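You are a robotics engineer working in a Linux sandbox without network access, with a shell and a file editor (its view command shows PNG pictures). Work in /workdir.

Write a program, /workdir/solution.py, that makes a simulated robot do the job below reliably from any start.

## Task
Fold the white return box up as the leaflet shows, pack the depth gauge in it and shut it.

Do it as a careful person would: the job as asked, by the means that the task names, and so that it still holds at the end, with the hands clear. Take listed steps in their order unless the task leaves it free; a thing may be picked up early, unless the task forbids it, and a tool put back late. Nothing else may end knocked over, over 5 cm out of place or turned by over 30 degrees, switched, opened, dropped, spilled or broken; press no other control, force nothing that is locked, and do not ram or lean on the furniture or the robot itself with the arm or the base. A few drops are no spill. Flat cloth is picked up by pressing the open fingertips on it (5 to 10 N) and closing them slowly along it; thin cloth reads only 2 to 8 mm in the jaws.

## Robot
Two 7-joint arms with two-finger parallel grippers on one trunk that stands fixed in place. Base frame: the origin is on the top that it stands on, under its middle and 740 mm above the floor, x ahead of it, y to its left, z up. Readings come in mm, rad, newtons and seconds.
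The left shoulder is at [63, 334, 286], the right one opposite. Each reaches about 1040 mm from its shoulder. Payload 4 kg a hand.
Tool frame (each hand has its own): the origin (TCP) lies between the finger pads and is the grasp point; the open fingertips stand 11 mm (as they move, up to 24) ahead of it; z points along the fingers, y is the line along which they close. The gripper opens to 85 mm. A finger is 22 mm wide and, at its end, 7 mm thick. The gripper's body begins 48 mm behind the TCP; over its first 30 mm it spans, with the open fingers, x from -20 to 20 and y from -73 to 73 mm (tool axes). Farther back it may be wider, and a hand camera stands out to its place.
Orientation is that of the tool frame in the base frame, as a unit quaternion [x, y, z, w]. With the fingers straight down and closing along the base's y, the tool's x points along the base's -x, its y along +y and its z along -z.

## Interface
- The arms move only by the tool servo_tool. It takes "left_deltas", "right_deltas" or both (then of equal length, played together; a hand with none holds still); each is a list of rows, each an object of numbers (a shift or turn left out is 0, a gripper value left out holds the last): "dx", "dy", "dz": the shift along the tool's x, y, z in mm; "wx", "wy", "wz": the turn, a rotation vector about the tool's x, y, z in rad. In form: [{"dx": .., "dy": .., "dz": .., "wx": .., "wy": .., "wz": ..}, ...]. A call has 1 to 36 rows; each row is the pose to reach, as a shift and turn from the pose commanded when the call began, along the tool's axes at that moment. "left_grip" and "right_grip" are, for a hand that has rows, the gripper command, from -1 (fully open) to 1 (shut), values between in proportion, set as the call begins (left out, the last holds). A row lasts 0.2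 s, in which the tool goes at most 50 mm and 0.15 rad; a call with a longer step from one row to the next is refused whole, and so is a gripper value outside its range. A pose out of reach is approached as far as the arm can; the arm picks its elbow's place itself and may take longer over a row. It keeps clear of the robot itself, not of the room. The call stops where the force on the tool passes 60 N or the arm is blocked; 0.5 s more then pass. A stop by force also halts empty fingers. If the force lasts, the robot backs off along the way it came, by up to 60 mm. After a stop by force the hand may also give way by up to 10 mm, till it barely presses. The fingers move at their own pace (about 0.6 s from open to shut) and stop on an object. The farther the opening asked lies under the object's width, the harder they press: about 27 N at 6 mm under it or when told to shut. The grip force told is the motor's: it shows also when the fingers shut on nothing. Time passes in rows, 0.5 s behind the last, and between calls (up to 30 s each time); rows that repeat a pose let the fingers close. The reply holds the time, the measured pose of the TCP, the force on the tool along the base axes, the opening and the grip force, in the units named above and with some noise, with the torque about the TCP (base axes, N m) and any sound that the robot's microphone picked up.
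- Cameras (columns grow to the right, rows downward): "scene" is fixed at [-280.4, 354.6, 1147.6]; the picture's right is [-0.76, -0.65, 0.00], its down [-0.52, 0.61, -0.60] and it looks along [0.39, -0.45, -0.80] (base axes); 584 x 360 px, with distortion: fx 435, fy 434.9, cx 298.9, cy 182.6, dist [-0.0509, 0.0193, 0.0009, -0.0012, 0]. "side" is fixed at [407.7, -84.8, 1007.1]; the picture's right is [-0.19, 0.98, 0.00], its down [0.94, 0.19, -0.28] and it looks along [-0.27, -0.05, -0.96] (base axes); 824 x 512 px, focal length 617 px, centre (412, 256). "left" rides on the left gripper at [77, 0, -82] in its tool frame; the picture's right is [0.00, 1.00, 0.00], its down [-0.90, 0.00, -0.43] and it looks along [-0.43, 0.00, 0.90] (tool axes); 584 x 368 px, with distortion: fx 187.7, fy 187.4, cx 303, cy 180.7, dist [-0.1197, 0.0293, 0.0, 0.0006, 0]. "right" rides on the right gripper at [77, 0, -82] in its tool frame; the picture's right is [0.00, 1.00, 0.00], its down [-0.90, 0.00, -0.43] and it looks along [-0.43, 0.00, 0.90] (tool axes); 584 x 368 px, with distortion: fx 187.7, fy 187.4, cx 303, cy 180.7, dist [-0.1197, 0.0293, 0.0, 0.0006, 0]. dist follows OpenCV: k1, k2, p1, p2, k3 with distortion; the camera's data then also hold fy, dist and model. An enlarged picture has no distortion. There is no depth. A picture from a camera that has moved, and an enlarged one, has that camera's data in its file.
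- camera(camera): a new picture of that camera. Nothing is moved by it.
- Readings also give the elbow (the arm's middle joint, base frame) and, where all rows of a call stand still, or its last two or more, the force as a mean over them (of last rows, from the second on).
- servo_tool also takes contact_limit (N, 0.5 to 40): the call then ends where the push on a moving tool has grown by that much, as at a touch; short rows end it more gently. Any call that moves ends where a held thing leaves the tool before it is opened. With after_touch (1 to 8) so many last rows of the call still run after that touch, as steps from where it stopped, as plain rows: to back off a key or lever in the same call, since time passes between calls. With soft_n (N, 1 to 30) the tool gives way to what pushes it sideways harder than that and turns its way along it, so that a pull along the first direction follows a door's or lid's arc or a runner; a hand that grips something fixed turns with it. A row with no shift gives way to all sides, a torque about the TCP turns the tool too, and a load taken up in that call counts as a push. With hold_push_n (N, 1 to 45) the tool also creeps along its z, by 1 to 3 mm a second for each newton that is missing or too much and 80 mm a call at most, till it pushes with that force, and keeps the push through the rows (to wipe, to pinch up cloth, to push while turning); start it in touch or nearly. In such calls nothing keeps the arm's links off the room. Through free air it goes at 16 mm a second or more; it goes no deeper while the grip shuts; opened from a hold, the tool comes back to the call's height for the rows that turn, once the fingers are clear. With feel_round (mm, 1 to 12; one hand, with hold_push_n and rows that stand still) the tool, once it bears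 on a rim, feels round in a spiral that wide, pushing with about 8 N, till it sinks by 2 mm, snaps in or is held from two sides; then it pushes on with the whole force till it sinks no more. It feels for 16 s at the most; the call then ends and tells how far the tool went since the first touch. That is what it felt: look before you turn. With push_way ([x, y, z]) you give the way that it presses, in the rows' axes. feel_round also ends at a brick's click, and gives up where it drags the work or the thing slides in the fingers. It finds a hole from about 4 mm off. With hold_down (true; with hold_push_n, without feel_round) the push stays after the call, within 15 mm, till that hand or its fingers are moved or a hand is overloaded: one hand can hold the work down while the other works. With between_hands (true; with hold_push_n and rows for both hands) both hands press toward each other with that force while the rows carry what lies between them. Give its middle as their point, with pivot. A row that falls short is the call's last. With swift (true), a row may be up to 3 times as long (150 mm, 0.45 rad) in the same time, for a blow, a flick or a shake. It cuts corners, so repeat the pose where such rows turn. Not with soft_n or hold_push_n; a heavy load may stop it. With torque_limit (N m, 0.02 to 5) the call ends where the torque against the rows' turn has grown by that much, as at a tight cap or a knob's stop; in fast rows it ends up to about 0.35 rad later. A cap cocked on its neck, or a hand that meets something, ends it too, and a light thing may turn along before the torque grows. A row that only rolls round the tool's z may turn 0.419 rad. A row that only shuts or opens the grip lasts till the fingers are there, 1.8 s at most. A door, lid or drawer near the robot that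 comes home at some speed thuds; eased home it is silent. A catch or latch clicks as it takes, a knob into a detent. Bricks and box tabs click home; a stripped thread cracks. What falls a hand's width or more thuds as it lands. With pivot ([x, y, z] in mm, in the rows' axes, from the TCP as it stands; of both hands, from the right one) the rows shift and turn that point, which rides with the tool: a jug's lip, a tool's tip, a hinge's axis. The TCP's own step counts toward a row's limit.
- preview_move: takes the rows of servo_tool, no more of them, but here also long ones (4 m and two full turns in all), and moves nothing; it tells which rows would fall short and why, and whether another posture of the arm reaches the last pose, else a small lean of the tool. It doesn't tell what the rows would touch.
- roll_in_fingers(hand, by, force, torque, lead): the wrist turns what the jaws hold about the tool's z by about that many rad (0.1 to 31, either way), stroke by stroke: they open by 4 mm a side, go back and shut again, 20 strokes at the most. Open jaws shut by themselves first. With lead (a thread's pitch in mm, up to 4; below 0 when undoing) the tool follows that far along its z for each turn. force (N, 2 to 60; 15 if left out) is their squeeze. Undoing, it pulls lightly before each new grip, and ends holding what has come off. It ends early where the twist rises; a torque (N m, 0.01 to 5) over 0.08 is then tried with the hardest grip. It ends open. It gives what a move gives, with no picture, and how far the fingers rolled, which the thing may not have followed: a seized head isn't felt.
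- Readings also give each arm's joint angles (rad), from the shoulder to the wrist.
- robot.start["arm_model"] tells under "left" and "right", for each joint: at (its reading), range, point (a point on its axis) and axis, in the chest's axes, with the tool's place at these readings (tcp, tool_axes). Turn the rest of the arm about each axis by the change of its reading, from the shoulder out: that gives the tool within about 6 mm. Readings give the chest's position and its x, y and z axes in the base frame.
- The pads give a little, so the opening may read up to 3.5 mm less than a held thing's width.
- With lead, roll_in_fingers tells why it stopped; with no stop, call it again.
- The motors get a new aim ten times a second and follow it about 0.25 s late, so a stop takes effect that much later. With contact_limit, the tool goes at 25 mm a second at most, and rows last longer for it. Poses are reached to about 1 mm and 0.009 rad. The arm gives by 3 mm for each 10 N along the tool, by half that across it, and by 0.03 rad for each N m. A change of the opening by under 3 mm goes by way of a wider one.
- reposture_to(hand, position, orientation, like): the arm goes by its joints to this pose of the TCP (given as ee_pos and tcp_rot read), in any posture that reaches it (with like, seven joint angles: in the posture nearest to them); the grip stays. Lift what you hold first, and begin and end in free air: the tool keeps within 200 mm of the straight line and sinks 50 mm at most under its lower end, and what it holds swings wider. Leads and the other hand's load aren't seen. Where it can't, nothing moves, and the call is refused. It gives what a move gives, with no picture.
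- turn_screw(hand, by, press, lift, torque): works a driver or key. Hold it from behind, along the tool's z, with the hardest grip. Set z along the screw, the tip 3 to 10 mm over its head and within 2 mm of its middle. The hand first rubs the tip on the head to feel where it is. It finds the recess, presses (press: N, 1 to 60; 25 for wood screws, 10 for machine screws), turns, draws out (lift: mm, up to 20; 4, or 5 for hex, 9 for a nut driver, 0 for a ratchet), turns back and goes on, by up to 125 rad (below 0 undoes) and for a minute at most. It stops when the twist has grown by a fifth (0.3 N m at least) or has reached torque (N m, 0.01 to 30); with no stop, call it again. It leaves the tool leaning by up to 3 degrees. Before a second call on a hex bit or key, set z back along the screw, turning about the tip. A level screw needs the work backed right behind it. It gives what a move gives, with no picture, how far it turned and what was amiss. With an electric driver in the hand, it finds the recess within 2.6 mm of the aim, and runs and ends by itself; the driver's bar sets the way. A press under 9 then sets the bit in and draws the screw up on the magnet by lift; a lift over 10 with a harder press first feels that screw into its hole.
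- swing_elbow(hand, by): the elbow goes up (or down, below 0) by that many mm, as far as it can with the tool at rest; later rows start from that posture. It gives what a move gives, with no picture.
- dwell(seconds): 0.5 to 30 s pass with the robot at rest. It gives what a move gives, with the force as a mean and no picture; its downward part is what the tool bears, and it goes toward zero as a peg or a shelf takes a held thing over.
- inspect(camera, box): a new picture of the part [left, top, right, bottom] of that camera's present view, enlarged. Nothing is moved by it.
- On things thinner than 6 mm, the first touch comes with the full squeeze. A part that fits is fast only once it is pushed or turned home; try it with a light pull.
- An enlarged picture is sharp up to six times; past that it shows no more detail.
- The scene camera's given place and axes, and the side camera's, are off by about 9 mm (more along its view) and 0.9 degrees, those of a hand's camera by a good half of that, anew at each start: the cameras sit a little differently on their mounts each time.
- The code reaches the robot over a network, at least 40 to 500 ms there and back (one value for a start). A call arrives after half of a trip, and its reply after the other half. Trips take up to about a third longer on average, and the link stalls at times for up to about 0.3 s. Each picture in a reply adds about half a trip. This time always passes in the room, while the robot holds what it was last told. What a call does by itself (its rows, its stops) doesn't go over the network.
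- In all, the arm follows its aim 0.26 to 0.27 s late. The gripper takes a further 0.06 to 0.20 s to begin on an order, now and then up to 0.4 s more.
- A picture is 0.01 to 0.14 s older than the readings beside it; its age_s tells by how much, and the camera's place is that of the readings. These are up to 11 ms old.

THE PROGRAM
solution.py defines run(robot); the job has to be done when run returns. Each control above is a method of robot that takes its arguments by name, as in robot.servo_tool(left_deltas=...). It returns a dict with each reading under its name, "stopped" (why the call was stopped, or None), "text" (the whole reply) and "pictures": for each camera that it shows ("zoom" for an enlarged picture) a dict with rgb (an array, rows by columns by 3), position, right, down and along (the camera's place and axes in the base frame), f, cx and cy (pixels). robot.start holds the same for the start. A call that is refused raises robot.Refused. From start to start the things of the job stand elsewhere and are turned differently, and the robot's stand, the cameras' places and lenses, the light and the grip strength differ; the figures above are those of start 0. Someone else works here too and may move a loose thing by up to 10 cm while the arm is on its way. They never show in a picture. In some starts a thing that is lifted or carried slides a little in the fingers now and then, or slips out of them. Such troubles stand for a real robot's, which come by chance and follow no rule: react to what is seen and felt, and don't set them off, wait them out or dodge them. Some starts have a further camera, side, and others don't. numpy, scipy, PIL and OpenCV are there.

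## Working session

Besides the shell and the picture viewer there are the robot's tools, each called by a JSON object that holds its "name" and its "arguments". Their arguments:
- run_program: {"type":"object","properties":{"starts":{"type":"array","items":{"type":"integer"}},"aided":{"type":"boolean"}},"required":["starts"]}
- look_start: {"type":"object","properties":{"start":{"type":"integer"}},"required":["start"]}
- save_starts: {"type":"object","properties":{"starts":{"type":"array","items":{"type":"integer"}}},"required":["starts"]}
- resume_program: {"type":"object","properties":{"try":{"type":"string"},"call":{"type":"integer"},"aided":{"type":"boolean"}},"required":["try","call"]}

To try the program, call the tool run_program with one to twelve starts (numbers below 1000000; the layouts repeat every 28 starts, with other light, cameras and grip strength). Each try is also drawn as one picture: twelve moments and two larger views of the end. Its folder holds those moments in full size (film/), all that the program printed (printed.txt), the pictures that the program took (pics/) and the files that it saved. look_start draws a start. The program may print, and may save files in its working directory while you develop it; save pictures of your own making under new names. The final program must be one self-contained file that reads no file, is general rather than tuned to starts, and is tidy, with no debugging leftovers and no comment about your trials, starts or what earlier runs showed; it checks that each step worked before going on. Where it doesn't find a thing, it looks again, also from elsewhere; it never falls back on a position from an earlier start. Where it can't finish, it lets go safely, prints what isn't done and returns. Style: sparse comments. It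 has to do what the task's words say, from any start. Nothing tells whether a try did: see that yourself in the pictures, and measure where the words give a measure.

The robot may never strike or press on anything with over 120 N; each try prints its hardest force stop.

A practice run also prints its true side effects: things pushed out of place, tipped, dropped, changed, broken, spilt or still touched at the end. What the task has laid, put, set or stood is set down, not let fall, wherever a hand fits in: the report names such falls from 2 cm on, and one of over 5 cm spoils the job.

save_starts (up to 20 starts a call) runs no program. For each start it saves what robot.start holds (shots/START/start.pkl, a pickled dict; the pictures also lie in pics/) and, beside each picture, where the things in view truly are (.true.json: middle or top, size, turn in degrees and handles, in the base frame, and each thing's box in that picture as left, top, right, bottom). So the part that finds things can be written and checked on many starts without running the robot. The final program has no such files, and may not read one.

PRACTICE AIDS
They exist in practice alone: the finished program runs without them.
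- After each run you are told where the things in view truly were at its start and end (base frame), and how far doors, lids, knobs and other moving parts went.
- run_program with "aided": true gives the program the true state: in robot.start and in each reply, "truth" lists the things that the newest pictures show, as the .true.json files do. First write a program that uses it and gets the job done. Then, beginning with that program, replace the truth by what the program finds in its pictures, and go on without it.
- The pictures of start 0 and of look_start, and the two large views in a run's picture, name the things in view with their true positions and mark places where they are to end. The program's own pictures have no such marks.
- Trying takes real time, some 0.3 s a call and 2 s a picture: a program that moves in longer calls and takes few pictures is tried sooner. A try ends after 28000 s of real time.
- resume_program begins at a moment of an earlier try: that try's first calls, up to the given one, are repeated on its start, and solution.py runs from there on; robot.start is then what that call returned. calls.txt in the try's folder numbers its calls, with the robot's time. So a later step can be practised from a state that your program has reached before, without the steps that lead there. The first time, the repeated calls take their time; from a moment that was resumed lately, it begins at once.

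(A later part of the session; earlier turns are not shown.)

```bash
cd /workdir; cat src/e_steps.py
```

```text
# ---------------------------------------------------------------- the steps

class Step:
    """leaves: {hinge: (usual, least)}, the angles at which the step leaves the hinges that it bends."""
    force = 32
    opening = 0
    sequel = None  # a step that has to follow without the box being moved
    movable = True

    def __init__(self, name, leaves, stances, borne=()):
        self.name, self.leaves = name, leaves
        self.usual = {hinge: usual for hinge, (usual, _) in leaves.items()}
        self.choices = list(itertools.product(HANDS, stances))
        self.borne = vec(*[(x, y, 0) for x, y in ((0, 0), *borne)])
        self.before = self.after = {}

    def adapt(self, job):
        pass

    def done(self, job):
        return all(job.angle(hinge) >= least for hinge, (_, least) in self.leaves.items())


def holds(point, heading, lean, sways=(0, 15, -15)):
    """Poses that press on the point, leaning away toward heading and swaying to its left."""
    c, s = cs(heading)
    return [[finger(point, heading, (lean * c - k * s, lean * s + k * c))] for k in sways]


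class Fold(Step):
    """A closed finger prises a panel up by its free edge and bends it past upright, as card springs back."""

    def __init__(self, name, leaves, hinge, heading, length, bend, holders, borne=(), gap=6):
        self.panel, self.hinge, self.heading = next(iter(leaves)), vec(*hinge), heading
        self.length, self.bend, self.start = length, bend, length + gap
        work = [self.pose(self.start, 0), self.bent(bend)]
        super().__init__(name, leaves, [Stance(work, hold) for hold in holders], borne)

    def pose(self, out, z):
        return finger((*(self.hinge + vec(*cs(self.heading)) * (out + 11)), z), self.heading)

    def bent(self, angle):
        (c, s), L, lap = cs(angle), self.length, 0.19 * self.length
        if angle <= 90:
            return self.pose(L * c - 5 * min(1, 2 - angle / 45), 0.5 + L * s - lap)
        return self.pose((L - lap) * c + 1.5 * s - 1.5, 0.5 + (L - lap) * s - 1.5 * c)

    def prise(self, job, h):
        """Push against the edge and rise, so that friction takes the edge along."""
        L = self.length
        push = lambda: job.push(h)[:2] @ cs(self.heading)
        for preload in (16, 19, 22):
            out = L - 5
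            job.go(h, [self.pose(self.start, -.3), self.pose(out, -.3)], step=3, hold=2)
            for _ in range(3):
                if push() < preload - 2:
                    out -= (preload - push()) * 0.5
                    job.go(h, [self.pose(out, -.3)], step=3, hold=2)
            job.go(h, [self.pose(out - L * (1 - cs(t)[0]), L * cs(t)[1]) for t in range(0, 29, 4)], hold=3)
            lifted = push() > 4
            job.go(h, [self.pose(self.start, L * cs(28)[1] - 3), self.pose(self.start, .5)], step=8)
            if lifted:
                return
        raise Setback('the edge did not come up')

    def act(self, job, h, way):
        job.lower(h, self.pose(self.start, 6))
        if job.angle(self.panel) < 15:
            self.prise(job, h)
        arc = [self.bent(t) for t in np.linspace(11, self.bend, self.bend // 7)]
        job.go(h, [self.pose(self.start, .5), self.pose(self.length + 1, .5)] + arc, step=5, hold=6)
        job.go(h, arc[:5:-2] + [self.pose(self.start, self.length / 2)], step=10)


class Ears(Step):
    """A finger sweeps both ears of one side round, well past square."""

    def __init__(self, sx):
        self.sx, self.ears = sx, {sy: f'{SIDES[sx]} {end} ear' for sy, end in ((-1, 'front'), (1, 'back'))}
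        work = [self.pose(sy, turn) for turn in (-50, 40, 140) for sy in self.ears]
        super().__init__(f'{SIDES[sx]} ears', {ear: (82, 75) for ear in self.ears.values()},
                         [Stance(work, hold) for hold in holds((-45 * sx, 0, CARD), 90 + 90 * sx, 26)])

    def pose(self, sy, turn, z=7, off=14.3):
        c, s = cs(turn)
        return finger((self.sx * (82 - 32 * s + off * c), sy * (EAR_Y + 32 * c + off * s), z), 90 - 90 * self.sx)

    def act(self, job, h, way):
        for sy, ear in self.ears.items():
            if job.angle(ear) < self.leaves[ear][1]:
                job.lower(h, self.pose(sy, -50, off=17))
                job.go(h, [self.pose(sy, t) for t in np.linspace(-40, 152, 14)], hold=8)
                job.go(h, [self.pose(sy, t) for t in np.linspace(137, 55, 6)] + [self.pose(sy, 55, 60)])


class RollIn(Step):
    """The outer finger stands the front wall up; the inner one rolls the top over and pinches the tabs home."""
    opening = 85

    def __init__(self, holders):
        super().__init__('inner wall', {'front': (89, 80), 'top': (82, 0), 'inner': (96, 0)}, [
            Stance([self.pose(way, -100, 25, 85, 30), self.pose(way, -63, 36, 60, 42), self.low(way, 11, 18)], hold, way)
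            for way in (0, 180) for hold in holders])
        self.shut = False

    def pose(self, heading, y, z, opening, lean):
        c, s = cs(lean)
        return tip_at((0, y + c * opening / 2, z + s * opening / 2), tool(heading, (0, -lean)), (0, 0, finger_reach(opening)))

    def low(self, heading, z, opening):
        """Leaning inward, a pinch lifts the tabs over the floor instead of wedging them into it."""
        return self.pose(heading, -63 - 0.14 * (41 - z), z, opening, -8)

    def act(self, job, h, way):
        pose = lambda *where: self.pose(way, *where)
        job.lower(h, pose(-100, 25, 85, 30))
        job.go(h, [pose(-85, 28, 85, 30), pose(-63, 36, 85, 30), pose(-62, 36, 85, 42)], step=6, hold=2)
        for opening in (70, 58, 46, 34):
            job.go(h, [pose(-62, 36, opening, 42)], opening, hold=1)
        job.go(h, [pose(-63, 36, 34, 15), pose(-63, 34, 34, 0), self.low(way, 31, 34)], step=3, turn=.06, hold=2)
        job.go(h, [self.low(way, 10, 31)], 31, step=3, hold=2)
        job.arms.heard = ''
        for x in (0, -35, 35):
            along = lambda p: (p[0] + vec(x, 0, 0), p[1])
            if x:
                job.go(h, [along(pose(-74, 14, 60, -4))], step=10, hold=1)
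                job.go(h, [along(self.low(way, 10, 31))], 31, hold=3)
            job.go(h, [along(self.low(way, 11, 18))], 0, hold=6)
            self.shut = job.arms.gap(h) < 15
            job.go(h, [along(pose(-74, 14, 60, -4))], 60, hold=3)
            if job.arms.heard.count('click') != 1:
                break
        job.go(h, [pose(-74, 50, 60, 0), pose(-100, 80, 60, 10)], step=12)

    def done(self, job):
        """Only the locked tabs keep the front wall upright, and with it the sides and their ears."""
        locked = self.shut and super().done(job)
        if locked:
            job.folds.update(self.usual, **{f'{side} {part}': 89 for side in HANDS for part in ('side', 'front ear')})
        return locked


def lid_point(x, along, inside, back, lid):
    """A point that rides on the lid: so far along it from its hinge, and so far to its inner side."""
    (c, s), (cb, sb) = cs(back + lid), cs(back)
    return vec(x, HALF_Y + BACK * cb + along * c - inside * s, CARD / 2 + BACK * sb + along * s + inside * c)


def behind_lid(x, angle, opening=0, gap=0):
    """The fingers behind the lid's far edge, where that stands at the angle above the back wall's hinge."""
    (c, s), far = cs(angle), FLAP_Y - HALF_Y + CARD / 2
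    return tip_at((x, HALF_Y + far * c + gap, far * s - 23.5), tool(90), (-11, 0, finger_reach(opening)))


def lid_rise(job):
    edge = lid_point(0, FLAP_Y - LID_Y, 0, job.angle('back'), job.angle('lid'))
    return bearing(edge[1:] - (HALF_Y, 0))


class LiftLid(Step):
    """The lid is lifted by a wing, which bends the back wall's hinge."""
    force = 25
    opening = 40

    def __init__(self):
        super().__init__('lid off the table', {'back': (23, 13), 'lid': (0, -90)}, [
            Stance([self.pose(sx, 0), self.pose(sx, 60)], hold, sx) for sx in SIDES for hold in holds((0, -15, CARD), -90, 24, (-15 * sx, 0))],
            [(0, 130)])

    def pose(self, sx, angle):
        c, s = cs(angle)
        return finger((sx * 78, HALF_Y + 88.5 * c - 10.5 * s, 1.5 + 88.5 * s + 10.5 * c), 90, (0, 35 - angle))

    def act(self, job, h, sx):
        job.lower(h, self.pose(sx, 0))
        job.go(h, [self.pose(sx, 0)], 0, hold=3)
        job.go(h, [self.pose(sx, t) for t in range(5, 61, 5)], hold=8)
        job.go(h, [self.pose(sx, t) for t in range(55, 29, -5)], hold=1)
        job.go(h, [self.pose(sx, 30)], 40, hold=2)


class RaiseBack(Step):
    """A finger pushes the lid from behind till the back wall stands and the lid tips forward."""
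    force = 13

    def __init__(self):
        work = [behind_lid(0, 25, gap=15), behind_lid(0, 60), self.pose(35)]
        super().__init__('back wall', {'back': (46, 36), 'lid': (14, -10)},
                         [Stance(work, hold) for hold in holds((0, -66, 41), -90, 33, (0, 20, -20))])

    def pose(self, lid):
        return tip_at(lid_point(0, 84, -1.5, 90, lid), tool(90), (-11, 0, 24))

    def act(self, job, h, way):
        rise = lid_rise(job)
        job.lower(h, behind_lid(0, rise, gap=15))
        job.go(h, [behind_lid(0, t) for t in np.linspace(rise, 90, 16)], step=10)
        job.go(h, [self.pose(t) for t in (10, 20, 30, 35)], step=6, hold=6)
        job.go(h, [self.pose(10), behind_lid(0, 80), behind_lid(0, 65), behind_lid(0, 50, gap=10)], step=12)


class Pack(Step):
    """The gauge is carried low to the box, over the wall, and set down on its floor."""
    force = 0

    def __init__(self):
        super().__init__('depth gauge', {}, [Stance([gauge_pose((0, -5, way), GRASP_Z, 0)], []) for way in (0, 180)])
        self.either = self.choices

    def adapt(self, job):
        takers = job.planner.takers(job.gauge, job.rim())
        self.choices = [choice for choice in self.either if choice[0] in takers]

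    def act(self, job, h, way):
        job.carry_gauge([vec(*place_points(job.place, vec((0, -5, 0)))[0, :2], job.place[2] + turn) for turn in (0, 180)], boxed=True)

    def done(self, job):
        if not job.spot_gauge(job.views, 180):
            job.seek_gauge()
        x, y, _ = box_pose(job.place, (job.gauge, np.eye(3)))[0]
        job.packed = abs(x) < 45 and abs(y) < 35
        return job.packed


class TuckWings(Step):
    """One wing slides in along the leaning finger that holds the box; the hand that lowers the lid tucks the other."""
    force = 13
    opening = 85

    def __init__(self):
        stances = [Stance([behind_lid(40 * sx, 55, 85, 10), self.block(sx, 86, 34, 27, 102), self.block(sx, 88, 58, 27, 76),
                           self.block(sx, 88, 70, -3, 88)], [self.horn(sx, 38), self.horn(sx, 19)], sx) for sx in SIDES]
        super().__init__('wings', {'back': (86, 72), 'lid': (54, 38), 'left wing': (85, 0), 'right wing': (85, 0)}, stances)

    def horn(self, sx, lean):
        return tip_at((-82 * sx, 22, 40.5), tool(90 + 90 * sx, (-sx * lean, 0)), (-1, 0, 24))

    def block(self, sx, back, lid, depth, x):
        """Open fingers, one on the lid's back and one that deep beside its edge at x."""
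        low = lid_point(sx * x, 80, depth - 1.5, back, lid)
        high = lid_point(sx * (x - np.sqrt(85 ** 2 - depth ** 2)), 80, -1.5, back, lid)
        y = unit(low - high) * sx
        z = unit(y * y[2] - vec(0, 0, 1))
        return tip_at((low + high) / 2, np.stack([np.cross(y, z), y, z], 1), (-11, 0, finger_reach(85)))

    def act(self, job, h, sx):
        g, rise = OTHER[h], lid_rise(job)
        block = lambda *where: self.block(sx, *where)
        job.lower(h, behind_lid(40 * sx, rise - 3, 85, 10))
        job.go(h, [behind_lid(40 * sx, t, 85) for t in np.linspace(rise, 90, 8)], step=10)
        job.go(h, [block(83, 30, 0, 100)], step=6, hold=2)
        sunk = job.sunk(g, self.horn(sx, 38))
        horn = lambda lean: (self.horn(sx, lean)[0] + sunk, self.horn(sx, lean)[1])
        job.go(g, [horn(lean) for lean in (33, 28, 23, 19)], turn=.05, hold=2)
        job.go(h, [block(86, 34, 0, 102), block(86, 34, 27, 102)], step=5, hold=1)
        job.go(h, [block(86, 34, 27, 76)], step=3, hold=2)
        for lids in ((40, 46), (52, 58)):
            job.go(h, [block(88, t, 27, 76) for t in lids], step=4, hold=2)
            if job.push(h)[2] > 12:
                raise Setback('a wing stands on the wall')
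        job.go(h, [block(88, 58, 27, 88), block(88, 58, -3, 88), block(88, 64, -3, 88)], step=4, hold=1)
        out = raised(self.horn(sx, 19), 5)
        job.go(g, [out, (out[0] + vec(-40 * sx, 0, 15), out[1])], step=5, hold=1)
        job.go(h, [block(88, 68, -3, 88), block(88, 50, -8, 88)], step=4, hold=1)

    def done(self, job):
        """A wing left outside the wall would stand at its crease's own angle."""
        seen = lambda wing, angle: job.eyes.support(job.views, job.place, {**job.folds, wing: angle}, [wing])
        tucked = super().done(job) and all(seen(f'{side} wing', 60) < seen(f'{side} wing', 85) + 3 for side in HANDS)
        if tucked:
            job.folds.update({f'{side} {part}': 86 for side in HANDS for part in ('wing', 'back ear')})
        return tucked


class TuckFlap(Step):
    """One finger lowers the lid while the other bends the flap in behind the front wall; then the lid is pressed home."""
    force = 0

    def __init__(self):
        stances = []
        for sway in (0, 15, -15):
            R = tool(-90, (sway, -30))
            stances.append(Stance([self.on_lid(87, tilt) for tilt in (40, 12, -4)],
                                  [self.on_flap(R, 87, 23, 70, 14), self.on_flap(R, 87, 12, 105)], R))
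        super().__init__('flap and lid', {'back': (90, 83), 'lid': (91, 78), 'flap': (88, 0)}, stances)
        self.presses = 0

    def on_lid(self, back, tilt):
        return tip_at(lid_point(0, 58, -1.5, back, 180 - back - tilt), tool(90, (0, 30)), (11, 0, 24))

    def on_flap(self, R, back, tilt, bend, gap=0):
        """The finger's corner on the flap's outer face, and above the wall, with the lid at that tilt from level."""
        hinge, (c, s) = lid_point(0, FLAP_Y - LID_Y, 0, back, 180 - back - tilt), cs(bend - tilt)
        return tip_at(hinge + min(19, (hinge[2] - 56) / s) * vec(0, -c, -s) + (1.5 + gap) * vec(0, -s, c), R, (-11, 0, 24))

    def tilt(self, job):
        return 180 - job.angle('back') - job.angle('lid')

    def tuck(self, job, h, R):
        g, back, bend, tilt = OTHER[h], job.angle('back'), min(job.angle('flap'), 70), min(self.tilt(job), 23)
        job.go(h, [self.on_lid(back, t) for t in (tilt + 7, tilt)], step=4, hold=2)
        job.lower(g, self.on_flap(R, back, tilt, bend, 14))
        job.folds['lid'] = 180 - back - tilt
        job.glance()
        back = max(job.angle('back'), 89)
        job.go(g, [self.on_flap(R, back, tilt, b) for b in np.linspace(bend, 113, 5)], step=3, hold=1)
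        stages = list(zip(np.linspace(tilt, 12, 7)[1:], (113, 113, 113, 113, 111, 105)))
        job.arms.move({h: [job.at(self.on_lid(back, t)) for t, _ in stages],
                       g: [job.at(self.on_flap(R, back, *stage)) for stage in stages]}, hold=3)
        job.go(g, [raised(self.on_flap(R, back, 12, 103, gap), gap / 2) for gap in (10, 45)], step=6, hold=2)

    def act(self, job, h, R):
        job.lower(h, self.on_lid(job.angle('back'), self.tilt(job) + 10))
        if self.tilt(job) > 9:
            self.tuck(job, h, R)
        job.go(h, [self.on_lid(89, 7)], step=2, hold=2)
        if job.push(h)[2] > 13:
            raise Setback('the flap stands on the wall')
        job.go(h, [self.on_lid(91, 0), self.on_lid(91, -5)], step=2, hold=10)
        job.go(h, [self.on_lid(91, 10)], step=3)
        self.presses += 1

    def done(self, job):
        return super().done(job) and self.tilt(job) < (-90, 4, 9)[min(self.presses, 2)]


def chain(steps, folds):
    for step in steps:
        step.before = folds
        step.after = folds = {**folds, **step.usual}


def leaflet():
    """The steps in their order; the top, wings and flap are creased while they still lie flat."""
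    front_holds = holds((0, 42, CARD), 90, 24)
    steps = [Fold(f'{side} side', {f'{side} side': (82, 70), f'{side} front ear': (-25, -90), f'{side} back ear': (-25, -90)},
                  (sx * HALF_X, 0), 90 - 90 * sx, WALL, 166, holds((-45 * sx, 0, CARD), 90 + 90 * sx, 24)) for sx, side in SIDES.items()]
    steps += [Ears(-1), Ears(1),
              Fold('crease of the top', {'top': (73, 55)}, (0, -TOP_Y), -90, INNER_END - TOP_Y, 148, front_holds, [(-40, -100), (40, -100)]),
              Fold('front wall', {'front': (45, 36)}, (0, -HALF_Y), -90, WALL + 1.5, 90, front_holds, gap=24),
              RollIn(holds((0, 42, CARD), 90, 28))]
    steps += [Fold(f'crease of the {side} wing', {f'{side} wing': (61, 50)}, (sx * WING_X, 150), 90 - 90 * sx, WING, 120,
                   holds((-42 * sx, 150, CARD), 90 + 90 * sx, 20), [(-60, 190), (60, 190), (-60, 110), (60, 110)])
              for sx, side in SIDES.items()]
    steps += [Fold('crease of the flap', {'flap': (68, 56)}, (0, FLAP_Y), 90, 31, 130, holds((0, 128, CARD), -90, 30),
                   [(-40, 205), (40, 205)]),
              LiftLid(), RaiseBack(), Pack(), TuckWings(), TuckFlap()]
    steps[-2].sequel, steps[-1].movable = steps[-1], False
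    chain(steps, {})
    return steps
```

```bash
cd /workdir; cat src/f_job.py src/z_debug.py
```

```text
# ---------------------------------------------------------------- the job

class Job:
    def __init__(self, robot):
        self.robot, self.arms = robot, Arms(robot)
        self.eyes = Eyes(self.arms)
        self.card = self.eyes.card
        self.place = self.gauge = self.planner = self.views = None
        self.folds, self.packed, self.calibrated = {}, False, False

    # ---- moving in the box frame

    def at(self, pose):
        return place_pose(self.place, pose)

    def local(self, h):
        return box_pose(self.place, self.arms.aim[h])

    def angle(self, hinge):
        return self.folds.get(hinge, 0)

    def rim(self):
        return self.card.outline(self.place, self.folds)

    def push(self, h):
        return rot_z(self.place[2]).T @ self.arms.force(h)

    def sunk(self, h, pose):
        return self.local(h)[0] - pose[0]

    def go(self, h, poses, opening=None, **options):
        self.arms.move({h: [self.at(p) for p in poses]}, grip=None if opening is None else {h: opening}, **options)

    def lower(self, h, pose):
        """Come down on the pose from above, slowly at the end."""
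        start, near = self.local(h), raised(pose, 30)
        self.go(h, [above(pose, max(start[0][2], near[0][2])), near])
        self.go(h, [pose], step=8, hold=2)
        self.arms.settle(h)

    def press(self, h, pose, force):
        self.lower(h, raised(pose, 9))
        self.go(h, [raised(pose, -6)], step=4, hold=2)
        push = self.push(h)
        if push[2] < 2:
            raise Setback('the hand found nothing to press on')
        self.go(h, [(raised(pose, -6)[0] + 0.35 * (push - vec(0, 0, force)), pose[1])], step=4, hold=2)

    def travel(self, goals, grip=None, then=None):
        arms = self.arms
        arms.opening.update(grip or {})
        for attempt in range(3):
            try:
                for leg in self.planner.routes(goals, then or {}):
                    arms.move(leg, hold=2)
                    arms.settle(*leg)
                    for h in leg:
                        arms.lift_elbow(h)
                return
            except Setback:
                if all(norm(arms.aim[h][0] - p) + 100 * norm(rot_log(arms.aim[h][1].T @ R)) < 25 for h, (p, R) in goals.items()):
                    return
                if attempt:
                    self.home()
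                for h in HANDS:
                    arms.lift_elbow(h)
        raise Setback('the hands could not get there')

    def home(self):
        """Bring both arms up to their plain postures."""
        arms = self.arms
        for z, reach in ((315, 900), (380, 480)):
            ups = {}
            for h, (p, R) in arms.aim.items():
                S = arms.shoulder[h]
                ups[h] = [(vec(*(S + (p - S) * min(1, reach / norm((p - S)[:2])))[:2], max(z, p[2])), R)]
            with suppress(Setback):
                arms.move(ups)
        for h in 2 * sorted(HANDS, key=lambda h: -OUTWARD[h] * arms.aim[h][0][1]):
            spot = vec(410, 220 * OUTWARD[h], 390)
            with suppress(Setback):
                if norm(arms.aim[h][0] - spot) > 10:
                    arms.straighten(h, (spot, tool(0)))

    def rise(self):
        """Low hands go up together, so that they cannot hook on each other."""
        for _ in range(3):
            low = {h: pose for h, pose in self.arms.aim.items() if pose[0][2] < HOVER - 30}
            if not low:
                return
            lift = HOVER - min(p[2] for p, _ in low.values())
            with suppress(Setback):
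                self.arms.move({h: [raised(pose, lift)] for h, pose in low.items()}, step=30, hold=2)
                self.arms.settle(*low)

    # ---- looking

    def survey(self):
        """Raise the hands, then find the table, the blank and the gauge."""
        arms, views = self.arms, []
        self.home()
        for x, heading in ((410, 0), (290, -90), (350, 70), (330, -40)):
            arms.move({h: arms.swing(h, arms.aim[h], (vec(x, 220 * k, 390), tool(heading * k)), 8) for h, k in OUTWARD.items()}, hold=2)
            arms.settle(*HANDS)
            views += [self.eyes.look(h) for h in HANDS]
            if len(views) < 4:
                continue
            everything = views + [self.eyes.look('scene')]
            place, score = self.eyes.search(views, vec(350, 0, 0), {}, 450, range(0, 360, 5), cell=6)
            self.gauge, likeness = find_gauge(everything, (300, 0), 760, 4, range(0, 360, 12))
            if score > 0.3 and likeness > 0.65:
                self.place = self.eyes.refine(views, place, {}, learn=True).place
                covered = np.r_[self.card.shadow(self.place, {}), ground(self.gauge, (48, 48), 8).reshape(-1, 3)]
                self.planner = Planner(arms, self.card, Table(everything, covered, arms.feet))
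                return
        raise GiveUp('the blank and the gauge were not both found')

    def viewpoints(self, h, target, z=HOVER):
        """Poses above the target with room for the hand, in the order of their roll."""
        out = bearing(target[:2] - self.arms.shoulder[h][:2])
        poses = [(vec(*target[:2], z), tool(out + roll)) for roll in range(-140, 141, 20)]
        return [p for p in poses if self.planner.room(h, p) > 5]

    def calibrate(self):
        """Views of the flat blank with the wrists rolled far round tell how the cameras sit on the hands."""
        views = []
        for h in HANDS:
            poses = self.viewpoints(h, self.at((vec(0, 30, 0), np.eye(3)))[0])
            for k in sorted({0, len(poses) // 2, len(poses) - 1}) if poses else ():
                self.travel({h: poses[k]}, {h: 85})
                views.append(self.eyes.look(h))
        if self.eyes.bare(views, self.place, self.folds) < 0.06:
            self.place = self.eyes.refine(views, self.place, self.folds, learn=True).place
            self.calibrated = True

    def sight(self, usual, half, turns):
        """Fit the box to new pictures from both hands, if it shows clearly in them."""
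        self.views = [self.eyes.look(h) for h in HANDS]
        fit = self.eyes.locate(self.views, self.place, self.folds, usual, half, turns)
        clear = fit.count >= 40 and fit.share > 0.18 and self.eyes.bare(self.views, fit.place, fit.folds) < 0.1
        if clear:
            self.place, self.folds = fit.place, fit.folds
        return clear

    def glance(self):
        """Follow small shifts of the box while the hands are at it."""
        if not self.sight({}, 40, range(-15, 16, 3)) and self.eyes.bare(self.views, self.place, self.folds) > 0.15:
            raise Setback('the box is not where it was')

    def look(self, usual=None):
        """Find the box and the gauge again, and measure the hinges whose usual angles are given."""
        nearer = sorted(HANDS, key=lambda h: norm(self.arms.shoulder[h][:2] - self.place[:2]))
        for retry in range(5):
            poses = self.viewpoints(nearer[retry % 2], self.place, 300) if retry > 1 else []
            if poses:
                self.travel({nearer[retry % 2]: poses[len(poses) * (retry - 1) // 4]})
            if self.sight(usual or {}, *((250, range(-180, 180, 4)) if retry else (130, range(-42, 43, 3)))):
                break
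        else:
            raise GiveUp('the box was lost from sight')
        if not self.packed:
            self.spot_gauge(self.views, 180)

    # ---- the gauge

    def gauge_near(self, points, gap):
        return not self.packed and norm(points[..., :2] - self.gauge[:2]).min() < 53 + gap

    def spot_gauge(self, views, half):
        gauge, likeness = find_gauge(views, self.gauge, half, 3 if half < 250 else 4, range(0, 360, 10))
        if likeness > 0.7:
            self.gauge = gauge
        return likeness > 0.7

    def pick_gauge(self, h, place, lean):
        """Come down over the gauge in stages, looking at each, and grip it by its long sides; gives the grasp's place."""
        arms = self.arms
        for z, half in ((HOVER, 200), (110, 80)):
            arms.move({h: [gauge_pose(place, z, lean)]}, hold=2)
            arms.settle(h)
            view, before = self.eyes.look(h), self.gauge
            rough, likeness = find_gauge([view], before, half, 3, range(0, 360, 10))
            if likeness < 0.6:
                self.rise()
                self.seek_gauge()
                raise Setback('the gauge was not where it had been')
            self.gauge = find_gauge([view], rough, 76, 1, rough[2] + np.arange(-8, 9, 2))[0]
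            shift = vec(*(self.gauge - before)[:2], wrap(self.gauge[2] - before[2]))
            if norm(shift[:2]) > 30 or abs(shift[2]) > 20:
                raise Setback('the gauge has been moved')
            place = place + shift
        grasp = gauge_pose(place, GRASP_Z, lean)
        arms.move({h: [raised(grasp, 30)]}, step=15, hold=1)
        arms.move({h: [grasp]}, step=5, hold=1, contact_limit=8)
        arms.move({h: [grasp]}, grip={h: 42}, hold=4)
        return place

    def carry_gauge(self, ends, boxed=False):
        """Take the gauge to one of the ends; where that fails, it is set down at the last clear spot on the way."""
        arms, box = self.arms, self.place
        h, lean, track = self.planner.carry(self.gauge, self.rim(), ends)
        pose = lambda row, z=None: gauge_pose(row, z or row[3], lean)
        self.travel({h: pose(track[0], HOVER)}, {h: 80}, then={h: [*map(pose, track), pose(track[-1], HOVER)]})
        track[0, :3] = self.pick_gauge(h, track[0, :3], lean)
        twist = self.gauge[2] - track[0, 2]
        clear = [k for k, row in enumerate(track[:-1]) if not k or row[3] == CARRY_Z and self.planner.table.inside(row) > 50]
        stops = sorted({*clear[::10], clear[-1], len(track) - 1})

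        def bear(poses, step):
            if not self.holds_gauge(h):
                raise Setback('the gauge is not in the fingers')
            try:
                arms.move({h: poses}, step=step, turn=.1, hold=2, laden=True)
            finally:
                self.gauge = vec(*arms.aim[h][0][:2], twist + bearing(arms.aim[h][1][:, 0]))

        back, rest_z = [], GRASP_Z
        try:
            bear([pose(track[0])], 10)
            for a, b in zip(stops, stops[1:]):
                back = track[a:b + 1]
                if boxed and b == stops[-1]:
                    self.glance()
                    end = self.at(box_pose(box, pose(track[b])))[0]
                    track[a:, :3] += np.linspace(0, 3, b + 1 - a).clip(0, 1)[:, None] * vec(*(end - track[b, :3])[:2], wrap(self.place[2] - box[2]))
                bear([*map(pose, track[a + 1:b + 1])], 25)
            back, rest_z = [], GRASP_Z + CARD * boxed
        finally:
            with suppress(Setback):
                if len(back):
                    back = back[norm(back[:, :2] - self.gauge[:2]).argmin()::-1]
                    bear([*map(pose, back)], 25)
            self.set_down(h, rest_z + abs(lean) / 7)

    def holds_gauge(self, h):
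        return abs(self.arms.gap(h) - GAUGE[1]) < 6

    def set_down(self, h, z):
        """Open the hand, having lowered what it still holds until that touches."""
        arms = self.arms
        if self.holds_gauge(h):
            with suppress(Setback):
                arms.move({h: [raised(arms.aim[h], z - arms.aim[h][0][2])]}, step=4, hold=1, contact_limit=8)
        arms.move({h: [arms.aim[h]]}, grip={h: 66}, hold=3)
        self.rise()

    def seek_gauge(self):
        for h, shift in itertools.product(HANDS, (0, 1, 2)):
            poses = self.viewpoints(h, self.gauge + (self.place - self.gauge) * shift / 2, 300)
            if poses:
                self.travel({h: poses[len(poses) * (shift + 1) // 4]}, {h: 85})
                if self.spot_gauge([self.eyes.look(h)], 500):
                    return
        raise GiveUp('the gauge was lost from sight')

    # ---- the box

    def slide(self, places):
        """Move the box one straight stretch along these places."""
        h, handle, line = self.planner.hop(self.place, self.folds, places)
        opening = 36 if walls(self.folds) else 85
        before, change, swept = self.place, line[-1] - line[0], [place_pose(p, handle) for p in line]
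        self.travel({h: above(self.at(handle), HOVER)}, {h: opening}, then={h: swept + [above(swept[-1], HOVER)]})
        self.look()
        if norm(self.place - before) > 20 or self.gauge_near(place_points(line, self.card.outline(vec(0, 0, 0), self.folds)), 0):
            return
        try:
            if walls(self.folds):
                self.lower(h, handle)
                self.go(h, [handle], 0, hold=3)
            else:
                self.press(h, handle, 18)
            held, line = self.local(h), self.place + np.linspace(0, 1, 16)[:, None] * change
            self.arms.move({h: [place_pose(p, held) for p in line[1:]]}, step=16, turn=.1, hold=2)
            self.place = line[-1]
        finally:
            self.arms.move({h: [self.arms.aim[h]]}, grip={h: opening}, hold=2)
            self.rise()
        self.look()

    def arrange(self, steps):
        """Get the box to where both hands can do the first step, with the gauge out of the way."""
        step, goal, hops = steps[0], None, 0
        for _ in range(16):
            step.adapt(self)
            room, choice = self.planner.step_room(self.place[None], step)
            h, stance = step.choices[choice[0]]
            there = goal is not None and norm(wrap(self.planner.grid[goal] - self.place) * (1, 1, 3)) < 8
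            stay = room[0] > (12 if hops else 4) or there or hops > 3 and room[0] > 0 or not step.movable
            if stay:
                places = self.place[None]
            else:
                goal = goal or self.planner.goal(self.place, steps)
                places = np.r_[[self.place], self.planner.box_course(self.place, self.folds, goal)]
            needed = np.r_[self.card.outline(vec(0, 0, 0), self.folds), [p for p, _ in stance.work + stance.hold]]
            if not (stay and isinstance(step, Pack)) and self.gauge_near(place_points(places, needed), 25):
                self.carry_gauge(self.planner.parking(self.gauge, places))
                self.look()
            elif not stay:
                self.slide(places[1:])
                hops += 1
            elif not self.calibrated and not any(self.folds.values()):
                self.calibrate()
                self.look()
            else:
                return h, stance
        raise Setback('the box could not be brought to a good place')

    def prepare(self, steps):
        """Bring the hands over the box and hold it down; gives the working hand and its way to work."""
        step = steps[0]
        h, stance = self.arrange(steps)
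        g = OTHER[h]
        if stance.hold:
            before = self.place
            self.travel({h: above(self.at(stance.work[0]), HOVER), g: above(self.at(stance.hold[0]), HOVER)}, {h: step.opening, g: 0})
            self.look()
            if norm(wrap(self.place - before)) > 12:
                raise Setback('the box has been moved')
        if step.force:
            self.press(g, stance.hold[0], step.force)
            self.glance()
        return h, stance.way

    def reorder(self, steps):
        """Of a left step and its right twin, take first the one that suits the box's place."""
        if len(steps) > 1 and steps[0].name.replace('left', 'right') == steps[1].name:
            left, right = (self.planner.step_room(self.place[None], step)[0][0] for step in steps[:2])
            if left < min(right, 12):
                before, steps[:2] = steps[0].before, steps[1::-1]
                chain(steps, before)

    def do(self, steps):
        step = steps[0]
        for _ in range(6):
            begun = False
            try:
                h, way = self.prepare(steps)
                begun = True
                step.act(self, h, way)
            except Setback as why:
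                print(f'{step.name}: {why}')
            self.let_go()
            if begun:
                self.folds.update({hinge: step.before.get(hinge, 0) for hinge in step.usual})
            self.look(step.usual if begun else None)
            if begun and step.done(self):
                return
        raise GiveUp(f'{step.name} did not work')

    def let_go(self):
        for h in HANDS:
            if 2 < self.arms.gap(h) < 30:
                self.arms.move({h: [self.arms.aim[h]]}, grip={h: 36}, hold=3)
        self.rise()


def run(robot):
    job, steps = Job(robot), leaflet()
    try:
        job.survey()
        while steps:
            job.reorder(steps)
            job.do(steps)
            steps.pop(0)
        print('The box is folded, packed and shut.')
    except (GiveUp, Setback, robot.Refused) as why:
        job.let_go()
        print(f'Stopped: {why}. Not done: {", ".join(step.name for step in steps)}.')


# ---- development only
import time, pickle, traceback
np.set_printoptions(precision=1, suppress=True, linewidth=220)
NAMES = {'front wall': 'front', 'wall top': 'top', 'inner wall': 'inner', 'back wall': 'back', 'lid flap': 'flap', 'left lid wing': 'left wing', 'right lid wing': 'right wing'}
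TRUTH, LOG, COUNT, MOVES, CALL0 = {}, [], [0], [], 0
short = lambda n: ''.join(w[0] for w in n.split()) if ' ' in n else n[:3]
STEPS = leaflet()
I = lambda v: ','.join('%.0f' % x for x in v)
def _wrap(cls, name):
    def deco(f):
        old = getattr(cls, name); setattr(cls, name, lambda self, *a, **k: f(old, self, *a, **k))
    return deco
@_wrap(Arms, 'note')
def _(old, self, r):
    t = r.get('truth')
    for x in (t['things'] if isinstance(t, dict) else t or []):
        n = x['name'].replace('white return box', '').strip(); TRUTH[NAMES.get(n, n)] = dict(x, t=self.state['time'])
    MOVES.append(dict({k: v for k, v in r.items() if k not in ('pictures', 'truth', 'text')}, by=[f.name for f in traceback.extract_stack()[:-1] if f.name not in ('_', '<lambda>', 'move', 'go')][-4:]))
    if r.get('heard'): print('   heard', r['heard'])
    if r.get('stopped'): print('   stop', r['stopped'][11:90].split('; the comm')[0], *[I(vec(*r[h + '_contact_force'])) for h in HANDS], *MOVES[-1]['by'][-2:])
    if 'out of reach' in r.get('text', ''): print('   REACH', [l[:260] for l in r['text'].split('\n') if 'out of reach' in l])
    return old(self, r)
@_wrap(Eyes, 'look')
def _(old, self, h):
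    v = old(self, h); COUNT[0] += 1; v.index = COUNT[0]; return v
def true_state():
    if '' not in TRUTH: return None, {}
    return vec(*TRUTH['']['centre'][:2], TRUTH['']['yaw']), {k: v['now'] for k, v in TRUTH.items() if 'now' in v}
@_wrap(Job, 'sight')
def _(old, self, usual, half, turns):
    before = self.place.copy(), dict(self.folds); near = half < 100
    ok = old(self, usual, half, turns); tp, tf = true_state(); views = self.views
    LOG.append(dict(views=[(v.index, v.hand) for v in views], before=before, usual=usual, half=half, turns=turns, near=near, ok=ok, place=self.place, folds=dict(self.folds), truth=(tp, tf), gauge=TRUTH.get('depth gauge'),
                    mount=dict(self.eyes.mount), certainty=self.eyes.certainty, brown=dict(self.eyes.brown), time=self.arms.state['time'], poses={h: self.arms.pose(h) for h in HANDS}, gaps={h: self.arms.gap(h) for h in HANDS}))
    pickle.dump(LOG, open('log.pkl', 'wb')); pickle.dump(MOVES, open('moves.pkl', 'wb'))
    if tp is None:
        if usual or not ok: print('  L%d' % (len(LOG) - 1), '' if ok else 'FAILED', *['%s %.0f' % (short(n), self.angle(n)) for n in usual if usual[n] > 0])
        return ok
    e = wrap(self.place - tp); bad = ['%s %.0f/%.0f' % (short(n), self.angle(n), a) for n, a in tf.items() if abs(self.angle(n) - a) > 14 or usual.get(n, 0) > 0]
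    if usual or not ok or abs(e).max() > 2.2 or bad: print('  L%d%s' % (len(LOG) - 1, 'n' * near), '' if ok else 'FAILED', e if abs(e).max() > 1.5 else '', *bad, 'tilt %d' % TRUTH['']['tilt'] if TRUTH['']['tilt'] else '')
    if CHEAT:
        self.folds.update({n: a for n, a in tf.items() if abs(self.angle(n) - a) > 6})
        if abs(e).max() > 2.5: self.place = tp
        return True
    return ok
@_wrap(Job, 'arrange')
def _(old, self, steps):
    h, st = old(self, steps); r, k = self.planner.step_room(self.place[None], steps[0])
    print('%d %s t%.0f %s %s%d r%.0f' % (len(STEPS) - len(steps), steps[0].name.upper().replace('CREASE OF THE ', ''), self.arms.state['time'], I(self.place), h[0], k[0], r[0])); return h, st
@_wrap(Job, 'slide')
def _(old, self, course):
    a = self.place; old(self, course); SLID.append(1); print('  >', I(self.place), 'off', I(wrap(self.place - HOP[0][-1])) if norm(wrap(self.place - HOP[0][-1])) > 6 else '')
    if len(SLID) > 32: raise GiveUp('dev abort')
SLID, HOP = [], [0]
@_wrap(Planner, 'hop')
def _(old, self, *a):
    r = old(self, *a); HOP[0] = r[2]; return r
@_wrap(Job, 'carry_gauge')
def _(old, self, e, **k):
    a = self.gauge; old(self, e, **k); print('  gauge', I(a), '->', I(self.gauge))
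@_wrap(Job, 'calibrate')
def _(old, self):
    old(self)
    if not self.calibrated: print('  not calibrated')
@_wrap(Job, 'prepare')
def _(old, self, steps):
    TRIES.append(steps[0].name)
    if TRIES.count(steps[0].name) > 4 or len(TRIES) - len(set(TRIES)) > 8 or self.arms.state['time'] > 2000: raise GiveUp('dev abort')
    return old(self, steps)
TRIES = []
@_wrap(Arms, 'lift_elbow')
def _(old, self, h):
    d = lambda: norm(self.balls(h, *self.pose(h))[0][12] - self.state[h + '_elbow'])
    a, t = d(), self.state['time']; old(self, h)
    if d() > 45: print('   elbow', h[0], '%.0f -> %.0f %.1fs' % (a, d(), self.state['time'] - t))
    ELB.append((a, d(), self.state['time'] - t))
ELB = []
@_wrap(Job, 'do')
def _(old, self, steps):
    pickle.dump(dict(LOG[-1] if LOG else {}, table=self.planner.table.__dict__, gauge_place=self.gauge, call=CALL0 + len(MOVES), place=self.place, folds=self.folds, start={k: self.robot.start[k] for k in ('arm_model', 'chest position')}), open('state_%02d.pkl' % (len(STEPS) - len(steps)), 'wb'))
    old(self, steps)
_run = run
def run(robot):
    t = time.time()
    try: _run(robot)
    except Exception: print(traceback.format_exc()[-900:])
    pickle.dump(MOVES, open('moves.pkl', 'wb'))
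    e = np.array([x for x in ELB if x[2] > 0] or [(0, 0, 0)]); print('real %.0f cpu %.0f elbows %d' % (time.time() - t, time.process_time(), len(e)), e.mean(0))
CHEAT = True
```

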